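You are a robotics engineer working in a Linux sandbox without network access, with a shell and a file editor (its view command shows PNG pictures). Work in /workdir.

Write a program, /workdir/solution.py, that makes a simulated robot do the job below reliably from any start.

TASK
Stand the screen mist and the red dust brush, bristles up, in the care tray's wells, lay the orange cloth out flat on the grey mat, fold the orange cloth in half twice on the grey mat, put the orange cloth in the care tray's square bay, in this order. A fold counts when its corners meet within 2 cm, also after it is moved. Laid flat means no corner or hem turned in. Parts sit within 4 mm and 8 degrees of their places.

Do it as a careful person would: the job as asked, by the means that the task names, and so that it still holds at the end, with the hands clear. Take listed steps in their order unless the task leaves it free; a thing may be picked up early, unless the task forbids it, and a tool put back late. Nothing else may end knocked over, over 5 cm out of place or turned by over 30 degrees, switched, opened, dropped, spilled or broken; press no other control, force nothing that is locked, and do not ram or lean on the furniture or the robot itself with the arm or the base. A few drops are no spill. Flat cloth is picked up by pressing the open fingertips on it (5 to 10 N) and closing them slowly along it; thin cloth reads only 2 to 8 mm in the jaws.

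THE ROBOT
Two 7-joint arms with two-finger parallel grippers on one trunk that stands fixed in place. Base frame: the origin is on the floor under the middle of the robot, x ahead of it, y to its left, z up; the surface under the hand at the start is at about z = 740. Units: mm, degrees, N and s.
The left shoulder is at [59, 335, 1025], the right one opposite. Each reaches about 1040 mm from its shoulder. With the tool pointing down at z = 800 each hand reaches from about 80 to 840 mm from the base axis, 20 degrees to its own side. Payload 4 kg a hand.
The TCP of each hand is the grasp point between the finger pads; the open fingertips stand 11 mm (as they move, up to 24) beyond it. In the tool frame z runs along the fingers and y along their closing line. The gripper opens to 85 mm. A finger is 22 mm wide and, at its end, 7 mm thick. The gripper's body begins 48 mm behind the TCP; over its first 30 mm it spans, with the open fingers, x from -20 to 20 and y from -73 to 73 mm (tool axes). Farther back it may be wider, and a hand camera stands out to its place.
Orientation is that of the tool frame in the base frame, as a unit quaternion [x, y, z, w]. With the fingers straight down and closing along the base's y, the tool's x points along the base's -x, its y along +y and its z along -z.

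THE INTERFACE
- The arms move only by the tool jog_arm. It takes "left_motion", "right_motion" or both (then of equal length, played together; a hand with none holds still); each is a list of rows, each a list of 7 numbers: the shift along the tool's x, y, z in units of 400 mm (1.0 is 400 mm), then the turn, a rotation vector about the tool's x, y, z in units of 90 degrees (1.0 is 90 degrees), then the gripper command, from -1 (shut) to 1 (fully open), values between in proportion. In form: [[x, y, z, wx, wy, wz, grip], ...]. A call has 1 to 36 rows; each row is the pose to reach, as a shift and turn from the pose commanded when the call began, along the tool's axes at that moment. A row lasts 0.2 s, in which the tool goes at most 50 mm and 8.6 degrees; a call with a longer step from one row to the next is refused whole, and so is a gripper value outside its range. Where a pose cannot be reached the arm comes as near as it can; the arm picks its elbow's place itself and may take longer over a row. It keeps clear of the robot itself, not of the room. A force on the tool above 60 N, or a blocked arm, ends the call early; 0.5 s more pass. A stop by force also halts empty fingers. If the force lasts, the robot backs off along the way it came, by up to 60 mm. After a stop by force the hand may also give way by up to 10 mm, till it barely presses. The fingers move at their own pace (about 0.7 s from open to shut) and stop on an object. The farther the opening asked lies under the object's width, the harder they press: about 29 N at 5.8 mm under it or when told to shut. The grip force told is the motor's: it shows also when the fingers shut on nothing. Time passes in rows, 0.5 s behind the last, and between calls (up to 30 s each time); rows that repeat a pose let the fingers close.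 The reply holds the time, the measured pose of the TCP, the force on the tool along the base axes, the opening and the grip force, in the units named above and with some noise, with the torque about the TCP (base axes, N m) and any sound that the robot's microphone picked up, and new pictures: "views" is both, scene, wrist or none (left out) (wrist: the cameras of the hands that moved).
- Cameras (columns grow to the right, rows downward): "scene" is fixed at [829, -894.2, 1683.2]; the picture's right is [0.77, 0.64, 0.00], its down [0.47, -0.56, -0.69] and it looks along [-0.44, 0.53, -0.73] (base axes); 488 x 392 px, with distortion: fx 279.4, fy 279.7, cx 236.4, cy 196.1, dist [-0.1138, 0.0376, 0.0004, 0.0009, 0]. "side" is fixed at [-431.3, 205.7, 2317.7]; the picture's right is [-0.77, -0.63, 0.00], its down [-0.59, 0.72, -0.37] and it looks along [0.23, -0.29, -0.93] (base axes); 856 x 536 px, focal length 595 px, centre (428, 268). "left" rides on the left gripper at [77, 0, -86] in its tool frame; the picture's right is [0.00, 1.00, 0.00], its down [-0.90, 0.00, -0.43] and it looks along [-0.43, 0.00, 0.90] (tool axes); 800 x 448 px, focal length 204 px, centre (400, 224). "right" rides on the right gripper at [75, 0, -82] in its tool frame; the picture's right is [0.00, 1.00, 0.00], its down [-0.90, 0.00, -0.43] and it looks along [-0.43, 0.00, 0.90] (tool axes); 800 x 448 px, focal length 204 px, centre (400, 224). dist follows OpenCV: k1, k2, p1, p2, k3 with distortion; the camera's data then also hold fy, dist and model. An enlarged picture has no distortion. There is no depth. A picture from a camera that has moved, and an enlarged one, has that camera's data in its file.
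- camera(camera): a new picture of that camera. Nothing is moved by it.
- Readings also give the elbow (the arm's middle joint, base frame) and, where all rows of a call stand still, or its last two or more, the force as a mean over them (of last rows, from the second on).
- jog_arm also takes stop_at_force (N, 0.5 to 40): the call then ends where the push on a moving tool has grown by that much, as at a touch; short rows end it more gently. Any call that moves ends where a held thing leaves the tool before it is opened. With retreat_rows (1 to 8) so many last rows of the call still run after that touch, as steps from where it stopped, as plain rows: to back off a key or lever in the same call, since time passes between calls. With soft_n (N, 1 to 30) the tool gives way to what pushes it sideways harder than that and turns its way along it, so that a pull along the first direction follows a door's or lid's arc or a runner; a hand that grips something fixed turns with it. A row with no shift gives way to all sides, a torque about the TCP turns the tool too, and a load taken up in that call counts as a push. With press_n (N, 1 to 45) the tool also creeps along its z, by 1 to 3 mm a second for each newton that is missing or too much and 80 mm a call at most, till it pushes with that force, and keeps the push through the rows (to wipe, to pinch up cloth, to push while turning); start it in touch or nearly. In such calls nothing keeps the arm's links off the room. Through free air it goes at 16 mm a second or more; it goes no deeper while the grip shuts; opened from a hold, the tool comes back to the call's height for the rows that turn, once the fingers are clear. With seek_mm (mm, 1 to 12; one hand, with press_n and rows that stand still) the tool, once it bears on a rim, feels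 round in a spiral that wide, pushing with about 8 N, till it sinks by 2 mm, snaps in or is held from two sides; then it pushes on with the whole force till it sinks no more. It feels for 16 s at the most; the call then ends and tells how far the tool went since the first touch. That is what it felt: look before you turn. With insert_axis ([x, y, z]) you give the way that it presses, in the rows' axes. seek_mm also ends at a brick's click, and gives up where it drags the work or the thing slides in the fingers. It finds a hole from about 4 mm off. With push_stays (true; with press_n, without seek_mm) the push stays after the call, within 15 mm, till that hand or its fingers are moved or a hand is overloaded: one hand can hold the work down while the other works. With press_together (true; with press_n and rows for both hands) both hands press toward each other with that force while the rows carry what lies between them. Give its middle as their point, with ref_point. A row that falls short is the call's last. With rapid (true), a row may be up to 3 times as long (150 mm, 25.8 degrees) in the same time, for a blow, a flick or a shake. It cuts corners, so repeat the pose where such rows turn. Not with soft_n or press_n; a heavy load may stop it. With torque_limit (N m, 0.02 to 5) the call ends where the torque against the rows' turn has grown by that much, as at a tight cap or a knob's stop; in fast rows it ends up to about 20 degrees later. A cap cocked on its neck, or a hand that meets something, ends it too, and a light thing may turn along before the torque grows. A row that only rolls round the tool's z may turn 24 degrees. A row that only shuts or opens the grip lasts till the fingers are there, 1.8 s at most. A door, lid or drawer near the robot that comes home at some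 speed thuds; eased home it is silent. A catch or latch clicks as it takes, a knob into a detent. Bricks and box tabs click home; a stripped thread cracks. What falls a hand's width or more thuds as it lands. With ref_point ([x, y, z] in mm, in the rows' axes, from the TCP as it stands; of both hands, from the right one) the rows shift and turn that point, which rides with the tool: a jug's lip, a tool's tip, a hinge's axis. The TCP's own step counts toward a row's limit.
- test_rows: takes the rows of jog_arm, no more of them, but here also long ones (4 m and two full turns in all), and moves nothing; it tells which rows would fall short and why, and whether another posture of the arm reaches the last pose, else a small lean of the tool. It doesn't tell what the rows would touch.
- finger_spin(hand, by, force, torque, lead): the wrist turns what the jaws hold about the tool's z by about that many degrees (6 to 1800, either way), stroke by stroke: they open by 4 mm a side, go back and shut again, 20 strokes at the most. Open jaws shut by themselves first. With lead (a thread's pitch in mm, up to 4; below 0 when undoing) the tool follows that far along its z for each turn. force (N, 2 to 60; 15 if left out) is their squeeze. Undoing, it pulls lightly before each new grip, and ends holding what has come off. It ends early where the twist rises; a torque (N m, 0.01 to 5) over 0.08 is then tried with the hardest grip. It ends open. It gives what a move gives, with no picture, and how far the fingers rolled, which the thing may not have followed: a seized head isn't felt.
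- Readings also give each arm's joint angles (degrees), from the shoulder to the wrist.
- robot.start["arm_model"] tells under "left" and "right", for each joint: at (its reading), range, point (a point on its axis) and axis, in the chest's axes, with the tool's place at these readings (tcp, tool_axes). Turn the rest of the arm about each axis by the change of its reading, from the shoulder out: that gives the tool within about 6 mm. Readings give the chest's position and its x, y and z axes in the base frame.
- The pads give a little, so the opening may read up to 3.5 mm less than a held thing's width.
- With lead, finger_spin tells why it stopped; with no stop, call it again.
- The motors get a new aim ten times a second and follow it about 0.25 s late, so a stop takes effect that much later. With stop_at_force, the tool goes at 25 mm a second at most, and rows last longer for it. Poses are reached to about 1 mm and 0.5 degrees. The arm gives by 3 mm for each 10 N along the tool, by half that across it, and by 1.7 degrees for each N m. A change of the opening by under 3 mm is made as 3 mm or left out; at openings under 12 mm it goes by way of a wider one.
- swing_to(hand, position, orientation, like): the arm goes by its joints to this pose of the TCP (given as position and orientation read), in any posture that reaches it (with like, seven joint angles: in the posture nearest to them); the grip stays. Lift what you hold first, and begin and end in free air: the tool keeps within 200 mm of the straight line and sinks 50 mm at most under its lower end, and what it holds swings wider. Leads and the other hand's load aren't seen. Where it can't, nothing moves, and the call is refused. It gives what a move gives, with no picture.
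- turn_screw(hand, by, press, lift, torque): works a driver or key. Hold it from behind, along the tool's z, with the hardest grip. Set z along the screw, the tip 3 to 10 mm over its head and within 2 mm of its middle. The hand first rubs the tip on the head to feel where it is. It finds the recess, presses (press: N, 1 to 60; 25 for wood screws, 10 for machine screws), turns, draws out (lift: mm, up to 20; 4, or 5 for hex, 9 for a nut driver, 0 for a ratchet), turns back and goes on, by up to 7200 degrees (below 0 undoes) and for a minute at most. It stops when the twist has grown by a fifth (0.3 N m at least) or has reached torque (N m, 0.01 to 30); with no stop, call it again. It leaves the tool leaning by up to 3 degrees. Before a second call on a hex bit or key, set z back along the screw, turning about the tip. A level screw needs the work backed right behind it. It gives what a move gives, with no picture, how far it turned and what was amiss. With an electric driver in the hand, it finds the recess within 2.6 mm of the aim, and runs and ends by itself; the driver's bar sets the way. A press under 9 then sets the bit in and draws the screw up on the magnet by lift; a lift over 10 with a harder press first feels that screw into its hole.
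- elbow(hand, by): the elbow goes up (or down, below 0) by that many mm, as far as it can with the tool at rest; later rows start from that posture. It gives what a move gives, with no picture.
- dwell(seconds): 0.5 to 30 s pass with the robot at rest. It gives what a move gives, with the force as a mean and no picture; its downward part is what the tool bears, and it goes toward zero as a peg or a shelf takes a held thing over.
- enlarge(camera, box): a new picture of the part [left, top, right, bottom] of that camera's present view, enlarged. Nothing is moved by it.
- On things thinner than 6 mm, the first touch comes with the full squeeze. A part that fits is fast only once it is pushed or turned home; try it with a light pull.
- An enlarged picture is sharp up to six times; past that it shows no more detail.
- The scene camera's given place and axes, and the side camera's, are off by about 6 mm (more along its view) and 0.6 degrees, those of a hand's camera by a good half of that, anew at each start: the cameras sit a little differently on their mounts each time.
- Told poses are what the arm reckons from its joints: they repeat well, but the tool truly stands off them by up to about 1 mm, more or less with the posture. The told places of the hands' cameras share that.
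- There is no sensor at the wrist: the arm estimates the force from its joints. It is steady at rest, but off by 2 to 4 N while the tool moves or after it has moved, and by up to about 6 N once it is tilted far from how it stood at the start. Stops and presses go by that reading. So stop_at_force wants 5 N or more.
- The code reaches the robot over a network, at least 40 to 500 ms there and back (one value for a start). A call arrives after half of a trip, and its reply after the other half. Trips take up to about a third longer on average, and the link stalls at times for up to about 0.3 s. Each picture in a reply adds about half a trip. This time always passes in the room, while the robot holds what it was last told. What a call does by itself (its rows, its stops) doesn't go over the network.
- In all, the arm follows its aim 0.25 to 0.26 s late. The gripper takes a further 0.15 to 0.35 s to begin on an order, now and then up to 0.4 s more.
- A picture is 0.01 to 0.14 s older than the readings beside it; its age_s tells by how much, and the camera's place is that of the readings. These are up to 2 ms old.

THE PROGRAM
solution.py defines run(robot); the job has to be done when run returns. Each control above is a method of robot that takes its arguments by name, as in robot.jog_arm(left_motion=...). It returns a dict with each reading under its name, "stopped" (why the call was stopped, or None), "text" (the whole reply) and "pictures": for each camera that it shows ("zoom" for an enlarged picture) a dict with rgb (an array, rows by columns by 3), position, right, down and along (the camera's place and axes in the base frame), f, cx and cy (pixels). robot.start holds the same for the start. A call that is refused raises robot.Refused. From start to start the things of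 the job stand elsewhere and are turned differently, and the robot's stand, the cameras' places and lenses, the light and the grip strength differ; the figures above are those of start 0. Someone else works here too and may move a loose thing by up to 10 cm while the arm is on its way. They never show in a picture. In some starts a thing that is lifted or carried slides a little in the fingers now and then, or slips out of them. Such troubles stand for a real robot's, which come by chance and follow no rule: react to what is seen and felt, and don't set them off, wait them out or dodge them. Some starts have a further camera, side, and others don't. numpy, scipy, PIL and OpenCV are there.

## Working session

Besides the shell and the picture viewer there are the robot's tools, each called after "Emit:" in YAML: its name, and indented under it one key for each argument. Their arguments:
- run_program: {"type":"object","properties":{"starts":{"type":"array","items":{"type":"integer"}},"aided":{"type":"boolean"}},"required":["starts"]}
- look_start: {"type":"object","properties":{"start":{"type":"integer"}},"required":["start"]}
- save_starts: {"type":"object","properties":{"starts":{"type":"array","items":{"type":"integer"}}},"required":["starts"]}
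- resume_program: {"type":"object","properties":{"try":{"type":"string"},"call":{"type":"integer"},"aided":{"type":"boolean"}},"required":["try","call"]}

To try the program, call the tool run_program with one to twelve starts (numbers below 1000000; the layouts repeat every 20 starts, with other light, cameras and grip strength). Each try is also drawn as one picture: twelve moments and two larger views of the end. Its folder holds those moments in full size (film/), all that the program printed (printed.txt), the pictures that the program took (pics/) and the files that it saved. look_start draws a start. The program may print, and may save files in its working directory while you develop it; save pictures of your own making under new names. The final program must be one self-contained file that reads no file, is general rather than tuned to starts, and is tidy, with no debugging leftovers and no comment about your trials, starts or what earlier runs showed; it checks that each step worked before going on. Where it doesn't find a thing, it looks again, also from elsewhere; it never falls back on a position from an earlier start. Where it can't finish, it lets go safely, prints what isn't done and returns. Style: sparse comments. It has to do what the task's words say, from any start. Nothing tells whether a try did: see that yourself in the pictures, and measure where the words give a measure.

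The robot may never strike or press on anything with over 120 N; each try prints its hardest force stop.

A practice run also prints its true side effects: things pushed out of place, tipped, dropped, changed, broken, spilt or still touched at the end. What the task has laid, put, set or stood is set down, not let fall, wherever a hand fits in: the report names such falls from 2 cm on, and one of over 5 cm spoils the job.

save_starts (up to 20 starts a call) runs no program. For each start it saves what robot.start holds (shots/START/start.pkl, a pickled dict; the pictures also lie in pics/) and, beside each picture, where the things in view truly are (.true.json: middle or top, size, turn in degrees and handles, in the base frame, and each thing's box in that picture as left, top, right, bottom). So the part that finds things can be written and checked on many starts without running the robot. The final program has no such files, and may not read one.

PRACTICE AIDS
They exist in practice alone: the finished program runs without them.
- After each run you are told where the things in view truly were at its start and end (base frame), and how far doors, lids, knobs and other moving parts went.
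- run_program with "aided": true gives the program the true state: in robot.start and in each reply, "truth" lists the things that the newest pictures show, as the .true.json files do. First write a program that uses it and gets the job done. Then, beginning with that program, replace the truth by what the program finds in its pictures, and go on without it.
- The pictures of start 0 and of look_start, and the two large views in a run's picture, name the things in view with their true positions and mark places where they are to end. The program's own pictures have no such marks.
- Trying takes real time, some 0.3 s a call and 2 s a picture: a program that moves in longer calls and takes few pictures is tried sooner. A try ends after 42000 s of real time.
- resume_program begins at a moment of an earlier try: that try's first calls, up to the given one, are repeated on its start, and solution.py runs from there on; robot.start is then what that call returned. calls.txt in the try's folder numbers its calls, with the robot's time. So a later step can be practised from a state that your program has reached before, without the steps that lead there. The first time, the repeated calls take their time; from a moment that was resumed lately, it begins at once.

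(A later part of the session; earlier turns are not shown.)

View /workdir/tmp/a.png

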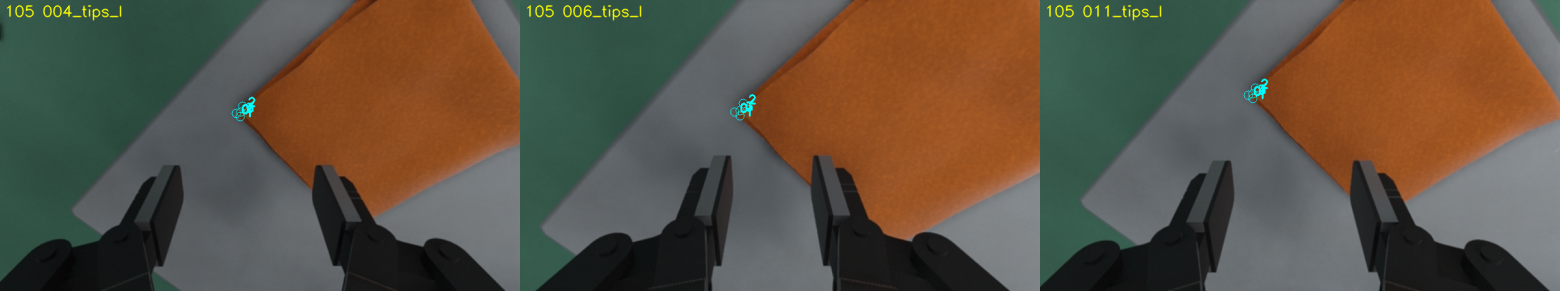

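```bash
cd /workdir && ls src && wc -l src/*.py && cat build.sh && cat src/exp36.py
```

```text
base.py
bench.py
blog.py
cloth.py
const.py
dev.py
exp1.py
exp10.py
exp11.py
exp12.py
exp13.py
exp14.py
exp15.py
exp16.py
exp17.py
exp18.py
exp19.py
exp2.py
exp20.py
exp21.py
exp22.py
exp23.py
exp24.py
exp25.py
exp26.py
exp27.py
exp28.py
exp29.py
exp3.py
exp30.py
exp31.py
exp32.py
exp33.py
exp34.py
exp35.py
exp36.py
exp4.py
exp5.py
exp6.py
exp7.py
exp8.py
exp9.py
fold.py
guard.py
items.py
main.py
resume.py
rig.py
shape.py
t.py
tray.py
vis.py
xlib.py
   198 src/base.py
    78 src/bench.py
    85 src/blog.py
   393 src/cloth.py
    21 src/const.py
    50 src/dev.py
    22 src/exp1.py
    16 src/exp10.py
     9 src/exp11.py
     6 src/exp12.py
    44 src/exp13.py
    18 src/exp14.py
    26 src/exp15.py
    23 src/exp16.py
    29 src/exp17.py
    26 src/exp18.py
    23 src/exp19.py
    12 src/exp2.py
    20 src/exp20.py
     9 src/exp21.py
    12 src/exp22.py
    26 src/exp23.py
    33 src/exp24.py
    33 src/exp25.py
    39 src/exp26.py
    44 src/exp27.py
    42 src/exp28.py
     9 src/exp29.py
    19 src/exp3.py
    20 src/exp30.py
    37 src/exp31.py
     7 src/exp32.py
     6 src/exp33.py
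    10 src/exp34.py
    27 src/exp35.py
    28 src/exp36.py
    17 src/exp4.py
    32 src/exp5.py
    58 src/exp6.py
    65 src/exp7.py
    74 src/exp8.py
    89 src/exp9.py
   212 src/fold.py
     6 src/guard.py
   251 src/items.py
    36 src/main.py
    17 src/resume.py
    98 src/rig.py
   104 src/shape.py
     9 src/t.py
   153 src/tray.py
   135 src/vis.py
    71 src/xlib.py
  2927 total
#!/bin/bash
cd /workdir/src; L=""; for f in base const vis shape bench rig tray items cloth fold main; do [ -f $f.py ] && L="$L $f.py"; done
cat $L $(for a in "$@"; do echo $a.py; done) > ../solution.py; python3 -m py_compile ../solution.py; date

def sp(g,tag): 
    c=corners_now(g); log('SP',tag,spread4(g),ints(c-c.mean(0)*vec(1,1,0)-vec(0,0,740)),ints(c.mean(0)-g.tip('left')))
def packet_of(g):
    s=Sight.of([g.picture('left')],Chart(g.mat.world(0,-90),vec(300,440),g.z+1)); return s.box(g.mat.angle)[0]
def run(robot):
    g=resumed(robot,Folder); n=ticket(); log('TICKET',n)
    g.tray=Frame((638,265.5),0,TRAY_HALF); bay=Frame(g.tray.world(BAY,0),0,BAY_HALF)
    span,gap,roll,press=[(62,6,3.0,10),(62,6,5,12),(75,6,3,12)][n]
    out=toward(-45); corner=vec(597.5,-204.5)
    k=Pinch.at_hem(corner+out*(gap+3.5),-out,span); k.tilt=rolled(vec(-135,0,0),out,roll)
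    g.touch_down({'left':k.start},{'left':k.tilt},{'left':span}); g.run({'left':[(None,)]},hold=4,press_n=press); tips(g,'left',60); sp(g,'press')
    p0=g.pos('left')
    g.run({'left':[(p0+at(k.middle(w)-k.middle(span),0),None,w) for w in np.linspace(span,34,6)[1:]]},hold=1,press_n=press); tips(g,'left',50); sp(g,'half')
    ok=g.gather({'left':k},press,tidy=False); tips(g,'left',50); sp(g,'grip')
    if not ok: return
    def pose(xy,z,th,w=None,roll=0):
        t=rolled(vec(th-90,0,0),toward(th),roll); return (at(xy,g.z+z)-to_tip(t),t,w)
    t0=g.tip('left')[:2]
    g.carry({'left':[pose(t0+out*10,70,-45)]},step=20); sp(g,'70'); tips(g,'left',80)
    if spread4(g)>30: return
    g.carry({'left':[pose(t0-out*40,200,-45)]},step=20); sp(g,'200')
    g.carry({'left':[pose(bay.world(-130,-130),205,45)]},step=25,hold=1); sp(g,'turned'); g.picture('right')
    for s,z in((-110,165),(-55,105),(0,55),(36,24),(44,12)):
        g.carry({'left':[pose(bay.world(s,s),z,45)]},step=20); sp(g,s)
        if s==-55: g.picture('right')
    g.run({'left':[pose(bay.world(44,44)+toward(45)*w/2,12,45,w) for w in(10,20,30,40,40)]}); g.go('left',g.pos('left')+UP*50,step=15); sp(g,'free')
    g.in_bay(bay)
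```

```bash
cd /workdir && cat src/fold.py && cat src/main.py
```

```text
def to_heel(tilt, opening):
    """From the TCP to the fingertips' edge on the side of the camera."""
    return turn_of(tilt).apply([11, 0, tip_length(opening)])


ROLL=[25]; SHIFT=[0]; BITE=[2.3]
class Folder(Cloth):
    """Folds the cloth by lifting it along its middle line, and puts it away."""

    def ridge_pose(self, h, xy, z, tilt, way, roll=0.0, opening=None):
        """The fingertips over xy and clear of z; for more reach the hand rolls about the ridge that it holds."""
        for extra in sorted(range(-45, 46, 3), key=abs):
            leaned = rolled(tilt, way, roll + extra)
            x, y, fingers = turn_of(leaned).as_matrix().T
            p = at(xy, z + 11 * abs(x[2]) + ((opening or 0) / 2 + 7) * abs(y[2])) - fingers * tip_length(opening or 0)
            if 12 < self.arms[h].slack(p, leaned) < self.arms[h].length - 262:
                return p, leaned, opening
        p = at(xy, z + 8) - turn_of(tilt).apply([0, 0, tip_length(opening or 0)])
        return p, self.lean_to_reach(h, p, tilt), opening

    def lay_down(self, ends, tilts, way, course, floor, low, roll=0.0):
        """Trails the cloth along the course (way to go, height, share of the roll), then slips the fingers off it."""
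        def pose(h, back, height, share, opening=None):
            return self.ridge_pose(h, ends[h] - way * back, floor + height, tilts[h], way, roll * share, opening)

        self.carry({h: [pose(h, *course[0])] for h in ends}, step=25, hold=1)
        self.carry({h: [pose(h, *point) for point in course[1:] + [(0, low, 1)]] for h in ends}, step=20)
        wide = 40 if roll or len(ends) == 1 else 50
        paths = {h: [pose(h, -w / 2, low, 1, w) for w in range(10, wide + 1, 10)]
                 + [pose(h, -wide / 2 - on, low + up, 1, wide) for on, up in ((0, 0), (15, 20), (25, 55))] for h in ends}
        if not self.run(paths, step=12):
            self.run({h: [(self.pos(h) + UP * 5, None, wide)] for h in ends}, hold=3)
            self.rise(ends)
        self.grips = {}

    def lay_ridge(self, middle, way, hang, drag, low, roll):
        """Lifts the ridge that the hands hold, and lays it down along way with its middle at that place."""
        tips = {h: (self.pos(h) + self.rot(h).apply([0, 0, tip_length(0)]))[:2] for h in HANDS}
        ridge = tips["left"] - tips["right"]
        half = normal(way) * np.sign(normal(way) @ ridge) * norm(ridge) / 2
        tilts = {h: k.tilt + vec(wrap(heading(half) - heading(ridge)), 0, 0) for h, k in self.grips.items()}
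        self.carry({h: [self.ridge_pose(h, tips[h], self.z + hang + 5, self.grips[h].tilt, way)] for h in HANDS}, step=20)
        course = [(hang + 35 + drag, hang + 28, 0), (hang + 25 + drag, hang + 3, 0), (hang - 20 + 0.7 * drag, hang - 32, 0),
                  (50 + 0.6 * drag, 48, 0.6), (20, 13 + low, 1)]
        self.lay_down({h: middle + half * SIDE[h] for h in HANDS}, tilts, way, course, self.z, low, roll)

    def fold_once(self, square, span):
        """Lifts the cloth by the middles of its far and near hems and lays it down to the left."""
        pinches = {}
        for h in HANDS:
            place = square.world(SIDE[h] * (square.half[0] - 13), 0)
            tilt = self.level_tilt(h, [place], square.angle, 150)
            if tilt is None:
                return False
            pinches[h] = Pinch(place + to_tip(tilt)[:2] - turn_of(tilt).apply([0, 0, tip_length(0)])[:2], square.axes[1], span, tilt=tilt)
        self.run({h: [(at(k.start, self.z + 170), self.lean_to_reach(h, at(k.start, self.z + 170), k.tilt))] for h, k in pinches.items()})
        if not self.pinch(pinches):
            return False
        self.lay_ridge(self.mat.world(self.centre(), 60), self.mat.axes[1], square.half[1] - span / 2, 45, 7, 0)
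        return True

    def hem(self, h, edge, inward):
        """Where the cloth begins near that edge, from close by."""
        pic = self.picture(h, lift_to(Frame(edge, 0, (50, 30)).corners(), self.z))
        mask, steps = orange(pic["rgb"]) * 1.0, np.arange(-25, 25, 0.5)
        lines = [sample(pic, mask, lift_to(edge + normal(inward) * u + steps[:, None] * inward, self.z + 1)) > 0.5
                 for u in (-36, -10, 0, 10, 36)]
        found = [steps[np.argmax(line)] for line in lines if line.any()]
        return edge + inward * (np.median(found) if found else 0.0)

    def bare_lower_layer(self, strip, span, depth):
        """The flat fingertips draw the upper layer back from the open edge, then rock onto the lower one."""
        across, edge = strip.axes[1], strip.world(0, -strip.half[1])
        flat, rocked = vec(strip.angle - 90, 2, 0), vec(strip.angle - 90, -22, 0)
        self.go("right", at(edge - across * 8, self.z + 20) - to_heel(flat, span), flat, hold=1)
        edge = self.hem("right", edge, across)
        self.go("right", at(edge - across * 8, self.z + 4) - to_heel(flat, span), step=12)
        self.run({"right": [(None,)] * 5 + [(self.pos("right") + at(across, 0) * (8 + depth),)]}, step=3, press_n=6, hold=1)
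        self.go("right", self.pos("right") + to_heel(flat, span) - to_heel(rocked, span), rocked, turn=4, hold=1, press_n=8)
        return Pinch(edge + across * depth, strip.axes[0], span, tilt=rocked)

    def lean_on_crease(self, strip, span):
        """Sets the fingertips beside the crease, so that their slanted faces bear on it."""
        across, crease, tilt = strip.axes[1], strip.world(0, strip.half[1]), vec(strip.angle + 90, -14, 0)
        self.run({"left": [(at(crease + across * out, self.z + up) - to_heel(tilt, span),) for out, up in ((20, 80), (0, 20))]}, hold=1)
        start = self.hem("left", crease, -across) - across * 3
        self.go("left", at(start, self.z + 4) - to_heel(tilt, span), step=12)
        return Pinch(start, strip.axes[0], span, tilt=tilt)

    def bite_deeper(self, ridge):
        """The right hand, which holds just the lower layer, moves in along the ridge and takes both."""
        pinch = self.grips["right"]
        heel, tilt = pinch.start + ridge * 10, pinch.tilt * vec(1, 0.4, 1)
        self.go("right", at(pinch.start, self.z + 4) - to_heel(pinch.tilt, 0), step=10)
        self.go("right", at(pinch.start, self.z + 2) - to_heel(pinch.tilt, 26), w=26, hold=2)
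        self.go("right", at(heel, self.z + 3.5) - to_heel(tilt, 26), tilt, step=4, turn=4)
        self.go("right", hold=3, press_n=5)
        return self.gather({"right": Pinch(heel, pinch.out, 26, tilt=tilt)}, 5, tidy=False)

    def fold_again(self, strip, span, depth):
        """Lifts the doubled cloth across its middle and lays it down toward the robot."""
        across = strip.axes[1]
        strip = Frame(strip.world(SHIFT[0], 0), strip.angle, strip.half)
        self.run({"left": [(at(strip.world(0, strip.half[1] + 150), self.z + 200), vec(strip.angle + 90, -14, 0), span)],
                  "right": [(at(strip.world(0, -strip.half[1] - 20), self.z + 120), vec(strip.angle - 90, 2, 0), span)]})
        pinches = {"right": self.bare_lower_layer(strip, span, depth), "left": self.lean_on_crease(strip, span)}
        self.run({h: [(None,)] for h in HANDS}, hold=4, press_n=7)
        if not self.gather(pinches, 7):
            return False
        if self.width("right") < BITE[0] and not self.bite_deeper(across):
            self.unpinch(["left"])
            return False
        self.stretch(norm(self.tip("left") - self.tip("right")) + 16)
        self.carry({h: [(self.pos(h) + UP * 35 - at(across, 0) * SIDE[h],)] for h in HANDS}, step=15)
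        if self.left_behind("right", Frame(pinches["right"].start + across * 30, strip.angle, (4, 6))) > 0.5:
            self.unpinch(HANDS)
            return False
        self.lay_ridge(self.mat.world(-145, -90), -self.mat.axes[0], strip.half[0] - span / 2 + 3, 85, 11, ROLL[0])
        return True

    def left_behind(self, h, patch):
        """The share of this patch of the mat that cloth still covers."""
        points = patch.world(np.mgrid[-1:1:7j, -1:1:7j].reshape(2, -1).T * patch.half)
        pic = self.picture(h)
        return np.nanmean(sample(pic, orange(pic["rgb"]) * 1.0, lift_to(points, self.z + 1)))

    def stow(self, packet, bay, span):
        """Scoops the folded cloth up by its closed corner and draws it low over the tray's rim into the bay."""
        out = unit(packet.axes[1] - packet.axes[0])
        pinch = Pinch.at_hem(packet.world(-packet.half[0], packet.half[1]) + out * 3, -out, span)
        pinch.tilt = vec(packet.angle + 45, 0, 0)
        self.go("right", *self.rest_pose("right"))
        if not self.pinch({"left": pinch}):
            return False
        for u, v, height, yaw, pitch in TOW:
            self.carry({"left": [self.ridge_pose("left", bay.world(u, v), self.z + height, vec(bay.angle + yaw, pitch, 0), out)]}, step=20)
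        way = unit(bay.axes[0] + bay.axes[1])
        self.lay_down({"left": bay.world(46, 52)}, {"left": vec(bay.angle - 45, 15, 0)}, way, [(12, 22, 0)], self.z + FLOOR, 9)
        return True

    def folded(self, length, width, slack):
        """The rectangle that the cloth covers, if it has that size and full corners."""
        frame, gap = self.look().box(self.mat.angle)
        off = 2 * frame.half - (length, width)
        return frame if off.max() < slack and off.min() > -22 and gap < 19 and abs(frame.angle - self.mat.angle) < 20 else None

    def fold_twice(self, attempt):
        """Lays the cloth flat and folds it twice; tells whether the hands got through with that."""
        if not self.fold_once(self.spread(), (46, 60)[attempt % 2]):
            return False
        for depth in (5.5, 9):
            strip = self.folded(CLOTH, CLOTH / 2, 9)
            if not strip:
                return False
            if self.fold_again(strip, 46, depth):
                return True
        return False

    def look_into(self, bay):
        p = at(bay.world(-30, 0), self.z + 260)
        self.go("left", p, self.reachable("left", p, bay.angle, 20), 85, hold=1)
        pic = self.picture("left", lift_to(bay.corners(80), self.z))
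        return Sight.of([pic], Chart(bay.middle, vec(190, 190), self.z + FLOOR + 5))

    def in_bay(self, bay):
        """Whether the cloth lies in the bay, still folded."""
        sight = self.look_into(bay)
        return bool(sight) and sight.box(bay.angle)[0].half.max() < CLOTH / 4 + 7 and bay.outside(sight.line).max() < 4

    def fetch(self, bay):
        """Takes cloth that lies in the bay out of it and trails it back onto the mat."""
        places = bay.world(np.array([(0, 0), (0, -30), (-40, 0), (0, 30), (-40, -30), (25, 0), (-40, 30)]))
        for span in SPANS:
            sight = self.look_into(bay)
            covered = [p for p in places if sight and sight.covers(Frame(p, bay.angle, (5, span / 2)).corners()).all()]
            if not covered:
                return
            if self.pinch({"left": Pinch(covered[0], bay.axes[1], span, tilt=self.level_tilt("left", covered[:1], bay.angle))}):
                lane = np.clip(600 - self.mat.middle[0], -100, -20)
                course = ((130, 300), (90, 200), (-70, 40), (-110, 14))
                self.carry({"left": [self.lifted("left", 300)] + [self.tip_pose("left", lane, v, z, 0) for v, z in course]}, step=30)
                self.let_go(["left"])
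                return

    def put_away(self):
        """Tells whether the folded cloth got into the bay as it should."""
        self.see_tray()
        bay = Frame(self.tray.world(BAY, 0), self.mat.angle + wrap(self.tray.angle - self.mat.angle, 90), BAY_HALF)
        for span in (52, 66, 52):
            packet = self.folded(CLOTH / 2, CLOTH / 2, 11)
            if not packet:
                break
            try:
                if not self.stow(packet, bay, span):
                    continue
            except Slipped:
                self.let_go(["left"])
            if self.in_bay(bay):
                return True
            self.fetch(bay)
        return False

    def fold_and_stow(self):
        for attempt in range(ATTEMPTS):
            try:
                if self.fold_twice(attempt) and self.put_away():
                    return
            except Slipped:
                self.recover()
        raise GiveUp("the orange cloth is not folded in the bay")


class Job(Folder):

    def __init__(self, robot):
        super().__init__(robot)
        self.wells = {}

    def stand_items(self):
        """Stands each thing in its well, unless it is seen there."""
        for item, other in ((MIST, BRUSH), (BRUSH, MIST)):
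            if item not in self.wells or not self.seated(item, self.wells[item]):
                self.wells[item] = self.stand_in_well(item, other)

    def work(self):
        self.survey()
        self.go("right", *self.rest_pose("right"))
        self.stand_items()
        self.fold_and_stow()
        self.stand_items()

    def clear_hands(self):
        """Sets down what the hands still hold and takes them up and away."""
        if self.grips:
            self.recover()
        self.rise(HANDS, 200)
        self.run({h: [(*self.rest_pose(h), 85)] for h in HANDS})


def run(robot):
    job = Job(robot)
    try:
        job.work()
    except GiveUp as trouble:
        print("Not done:", trouble)
    job.clear_hands()
```

```bash
cd /workdir && cat src/base.py src/const.py src/rig.py
```

```text
import itertools

import cv2
import numpy as np
from scipy import ndimage, optimize
from scipy.spatial.transform import Rotation

HANDS = ("left", "right")
SIDE = {"left": 1.0, "right": -1.0}
UP = np.array([0.0, 0.0, 1.0])


def vec(*a):
    return np.array(a, float)


def norm(v):
    return float(np.linalg.norm(v))


def unit(v):
    return np.asarray(v, float) / max(norm(v), 1e-9)


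def at(xy, z):
    return vec(xy[0], xy[1], z)


def heading(v):
    return float(np.degrees(np.arctan2(v[1], v[0])))


def toward(angle):
    return vec(np.cos(np.radians(angle)), np.sin(np.radians(angle)))


def wrap(angle, period=360.0):
    return (angle + period / 2) % period - period / 2


def turn_of(tilt):
    """Tool rotation for (yaw, pitch, roll); all zero is fingers down with the camera on the far side."""
    yaw, pitch, roll = (tuple(tilt) + (0.0, 0.0))[:3]
    return Rotation.from_euler("ZXY", [yaw, roll, -pitch], degrees=True) * Rotation.from_euler("x", np.pi)


def tilt_of(rotation):
    yaw, roll, pitch = (rotation * Rotation.from_euler("x", np.pi)).as_euler("ZXY", degrees=True)
    return vec(yaw, -pitch, roll)


def normal(v):
    return np.stack([-v[..., 1], v[..., 0]], -1)


def rolled(tilt, way, angle):
    """The tilt with the wrist swung toward way, about the fingertips."""
    turned = tilt_of(Rotation.from_rotvec(at(normal(way), 0) * angle, degrees=True) * turn_of(tilt))
    turned[0] = tilt[0] + wrap(turned[0] - tilt[0])
    return turned


def tip_length(opening):
    """How far the fingertips stand beyond the TCP."""
    return np.sqrt(57 ** 2 - (opening / 2 - 6) ** 2) - 33


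def to_tip(tilt, opening=0.0):
    """From the TCP to the lowest edge of the fingertips."""
    x, _, z = turn_of(tilt).as_matrix().T
    return z * tip_length(opening) - x * 11 * np.clip(x[2] * 10, -1, 1)


class Arm:
    """Kinematics of one arm, from the model that the robot gives."""

    def __init__(self, start, hand):
        model = start["arm_model"][hand]
        chest, axes = np.array(start["chest position"]), np.array(start["chest axes"])
        self.zero = np.array(model["at"])
        self.range = np.array(model["range"])
        self.points = np.array(model["point"]) @ axes + chest
        self.axes = np.array(model["axis"]) @ axes
        self.tcp = np.array(model["tcp"]) @ axes + chest
        self.tool = (np.array(model["tool_axes"]) @ axes).T
        self.shoulder = self.points[1]
        self.length = norm(self.points[3] - self.points[1]) + norm(self.points[5] - self.points[3])
        self.hand_length = norm(self.tcp - self.points[5])
        self.home = vec(0, 25, 0, 90, 0, 65, 0)

    def forward(self, joints):
        p, tool = self.tcp, self.tool
        turns = Rotation.from_rotvec(self.axes * (joints - self.zero)[:, None], degrees=True).as_matrix()
        for point, turn in zip(self.points[::-1], turns[::-1]):
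            p, tool = point + turn @ (p - point), turn @ tool
        return p, tool

    def posture(self, p, tilt):
        """Joint angles near the home posture for a pose, and the miss in mm."""
        goal = turn_of(tilt).as_matrix()

        def miss(q):
            tcp, tool = self.forward(q)
            return np.r_[tcp - p, 200 * (tool - goal).ravel(), 0.02 * (q - self.home)]

        fit = optimize.least_squares(miss, self.home, bounds=(self.range[:, 0] + 2, self.range[:, 1] - 2), max_nfev=40)
        return fit.x, norm(fit.fun[:12])

    def slack(self, p, tilt):
        """How much farther the arm could stretch at this pose."""
        return self.length - norm(p - turn_of(tilt).apply([0, 0, self.hand_length]) - self.shoulder)


class Rig:
    """Moves the hands to poses in the base frame and keeps the newest readings."""

    def __init__(self, robot):
        self.robot = robot
        self.now = dict(robot.start)
        self.arms = {h: Arm(robot.start, h) for h in HANDS}
        self.opening = {h: 0.0 if self.now[h + "_grip_force"] > 5 else min(85.0, self.width(h)) for h in HANDS}

    def call(self, name, **kw):
        reply = getattr(self.robot, name)(**kw)
        self.now.update(reply)
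        return reply

    def pos(self, h):
        return np.array(self.now[h + "_position"], float)

    def rot(self, h):
        return Rotation.from_quat(self.now[h + "_orientation"])

    def tilt(self, h):
        yaw, pitch, roll = tilt_of(self.rot(h))
        return vec(wrap(yaw + 45 * SIDE[h]) - 45 * SIDE[h], pitch, roll)

    def width(self, h):
        return self.now[h + "_grip_width"]

    def force(self, h):
        return np.array(self.now[h + "_contact_force"], float)

    def swing(self, h, p, tilt):
        joints, _ = self.arms[h].posture(p, tilt)
        try:
            self.call("swing_to", hand=h, position=p.tolist(), orientation=turn_of(tilt).as_quat().tolist(),
                      like=joints.tolist())
        except self.robot.Refused:
            return False
        return norm(self.pos(h) - p) < 20

    def plan(self, paths, step, turn):
        """Cuts paths of (position, tilt, opening) into rows that the hands play together; None keeps a value."""
        last = {h: (self.pos(h), self.tilt(h), self.opening[h]) for h in paths}
        out = {h: [] for h in paths}
        for i in range(max(len(path) for path in paths.values())):
            goal, count = {}, 1
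            for h, path in paths.items():
                p, tilt, w = (tuple(path[min(i, len(path) - 1)]) + (None, None))[:3]
                p = last[h][0] if p is None else p
                tilt = last[h][1] if tilt is None else np.r_[tilt, 0, 0][:3]
                goal[h] = (p, tilt, last[h][2] if w is None else w)
                change = np.abs(tilt - last[h][1])
                count = max(count, norm(p - last[h][0]) / step, (np.hypot(*change[:2]) + change[2]) / turn)
            shares = np.linspace(0, 1, int(np.ceil(count)) + 1)[1:]
            for h in paths:
                (p0, t0, _), (p1, t1, w) = last[h], goal[h]
                out[h] += [(p0 + (p1 - p0) * s, t0 + (t1 - t0) * s, w) for s in shares]
            last = goal
        return out

    def run(self, paths, step=48.0, turn=8.2, hold=0, **kw):
        """Plays the paths; tells whether every hand got to the end of its own."""
        plan = {h: rows + rows[-1:] * hold for h, rows in self.plan(paths, step, turn).items()}
        for i in range(0, len(next(iter(plan.values()))), 36):
            motions = {}
            for h, rows in plan.items():
                p0, back = self.pos(h), self.rot(h).inv()
                motions[h + "_motion"] = [np.r_[back.apply(p - p0) / 400,
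                                                (back * turn_of(tilt)).as_rotvec(degrees=True) / 90,
                                                np.clip(w / 42.5 - 1, -1, 1)].tolist()
                                          for p, tilt, w in rows[i:i + 36]]
            try:
                reply = self.call("jog_arm", **motions, **kw)
            except self.robot.Refused:
                return False
            arrived = not reply["stopped"]
            for h, rows in plan.items():
                p, tilt, self.opening[h] = rows[i:i + 36][-1]
                off = np.degrees((self.rot(h).inv() * turn_of(tilt)).magnitude())
                arrived &= "press_n" in kw or (norm(self.pos(h) - p) < 8 and off < 4)
            if not arrived:
                return False
        return True

    def go(self, h, p=None, tilt=None, w=None, **kw):
        return self.run({h: [(p, tilt, w)]}, **kw)


BENCH_Z = 740.0
MAT_HALF = vec(190, 200)
TRAY_HALF = vec(131, 100)
RIM, FLOOR, DIVIDER, BAY = 30.0, 4.0, 68.0, -31.0
BAY_HALF = vec(95, 95)
CLOTH = 298.0
SPANS = (51.0, 66.0, 80.0)
SHORT = 266.0
# The folded cloth's way into the bay: place in the bay's frame, height, yaw and pitch.
TOW = ((-128, -290, 22, 20, 0), (-126, -170, 40, 5, 0), (-110, -90, 62, -5, 5), (-88, -25, 62, -15, 10), (-45, 22, 50, -30, 15))
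ROUNDS, ATTEMPTS = 24, 5


class GiveUp(Exception):
    pass


class Slipped(Exception):
    pass


class Eyes(Rig):
    """The rig with its hand cameras, calibrated on the mat."""

    def __init__(self, robot):
        super().__init__(robot)
        self.fixes = {h: np.zeros(6) for h in HANDS}
        self.z = BENCH_Z
        self.mat = self.tray = None

    def raw_picture(self, h):
        return self.call("camera", camera=h)["pictures"][h]

    def picture(self, h, points=None):
        """A picture of the hand's camera, enlarged to the points if there are any."""
        if points is None:
            return remounted(self.raw_picture(h), self.fixes[h])
        first = self.robot.start["pictures"][h]
        carry = self.rot(h) * Rotation.from_quat(self.robot.start[h + "_orientation"]).inv()
        camera = dict(first, **{k: carry.apply(np.array(first[k])) for k in ("right", "down", "along")})
        camera["position"] = self.pos(h) + carry.apply(first["position"] - self.robot.start[h + "_position"])
        uv, size = project(camera, points), np.array(first["rgb"].shape[1::-1])
        low = np.clip(uv.min(0), 0, size - 40)
        box = np.r_[low, np.clip(uv.max(0), low + 40, size)].astype(int).tolist()
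        return remounted(self.call("enlarge", camera=h, box=box)["pictures"]["zoom"], self.fixes[h])

    def rest_pose(self, h):
        return vec(470, 260 * SIDE[h], 1070), (0, 12)

    def lean_to_reach(self, h, p, tilt, spare=18.0):
        """The tilt, leaned away from the shoulder just enough to reach p without folding the wrist too far."""
        arm = self.arms[h]
        away = toward(heading(p - arm.shoulder))
        for extra in np.arange(0, 75, 2.0):
            turn = Rotation.from_rotvec(at((away[1], -away[0]), 0) * extra, degrees=True) * turn_of(tilt)
            fingers = turn.apply([0, 0, 1])
            wrist = p - fingers * arm.hand_length - arm.shoulder
            rise = np.degrees(np.arcsin(wrist[2] / norm(wrist)))
            bend = np.degrees(np.arccos(min(1.0, norm(wrist) / arm.length))) * 1.15
            lean = np.degrees(np.arctan2(fingers[:2] @ away, -fingers[2]))
            if arm.length - norm(wrist) > spare and rise - bend - lean < 15:
                break
        leaned = tilt_of(turn)
        leaned[0] = tilt[0] + wrap(leaned[0] - tilt[0])
        return leaned

    def reachable(self, h, p, yaw, pitch=0.0, spare=18.0):
        return self.lean_to_reach(h, p, (yaw, pitch, 0), spare)

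    def level_tilt(self, h, places, yaw, height=50):
        """Both fingertips level, and the hand pitched as far as it needs to reach the places; None if it can't."""
        for pitch in np.arange(0, 41, 2.0):
            if all(self.arms[h].slack(at(p, self.z + height) - to_tip((yaw, pitch)), (yaw, pitch)) > 9 for p in places):
                return vec(yaw, pitch, 0)
        return None

    def rise(self, hands, height=120):
        paths = {}
        for h in hands:
            p = at(self.pos(h), max(self.pos(h)[2], self.z + height))
            paths[h] = [(p, self.lean_to_reach(h, p, self.tilt(h)))]
        self.run(paths)

    def unwind(self, h):
        """Swings an arm whose wrist has flipped over back to its working posture; tells whether it had to."""
        joints = self.now[h + "_joint angles"]
        flipped = joints[5] < 0 or abs(joints[4]) > 100
        if flipped:
            self.rise([h], 250)
            self.swing(h, *self.rest_pose(h))
        return flipped

    def survey(self):
        """Brings both arms to their working posture, finds the mat and calibrates the cameras on it."""
        for h in HANDS:
            p, tilt = self.rest_pose(h)
            if not self.swing(h, p, tilt):
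                self.go(h, p, self.tilt(h))
                self.swing(h, p + vec(40, 60 * SIDE[h], 40), tilt)
        views = []
        for shift in (vec(0, 0, 0), vec(130, 0, 30), vec(30, 200, 60), vec(30, -200, 60)):
            self.run({h: [(self.rest_pose(h)[0] + shift, (0, 12), 85)] for h in HANDS})
            views += [(h, self.raw_picture(h)) for h in HANDS]
            self.mat = find_mat([pic for _, pic in views], self.z)
            if self.mat:
                break
        else:
            raise GiveUp("the grey mat was not found")
        for back, out, height, yaw, pitch in ((40, 200, 210, -70, 5), (90, 190, 190, 0, 35), (90, 150, 240, 60, 0)):
            paths = {}
            for h in HANDS:
                p = at(self.mat.world(-back, out * SIDE[h]), self.z + height)
                p[0] = max(p[0], 420 + 2 * pitch)
                paths[h] = [(p, self.reachable(h, p, yaw * SIDE[h], pitch))]
            self.run(paths, hold=1)
            views += [(h, self.raw_picture(h)) for h in HANDS]
        self.mat, self.z, self.fixes = fit_mounts(views, self.mat, self.z)
```

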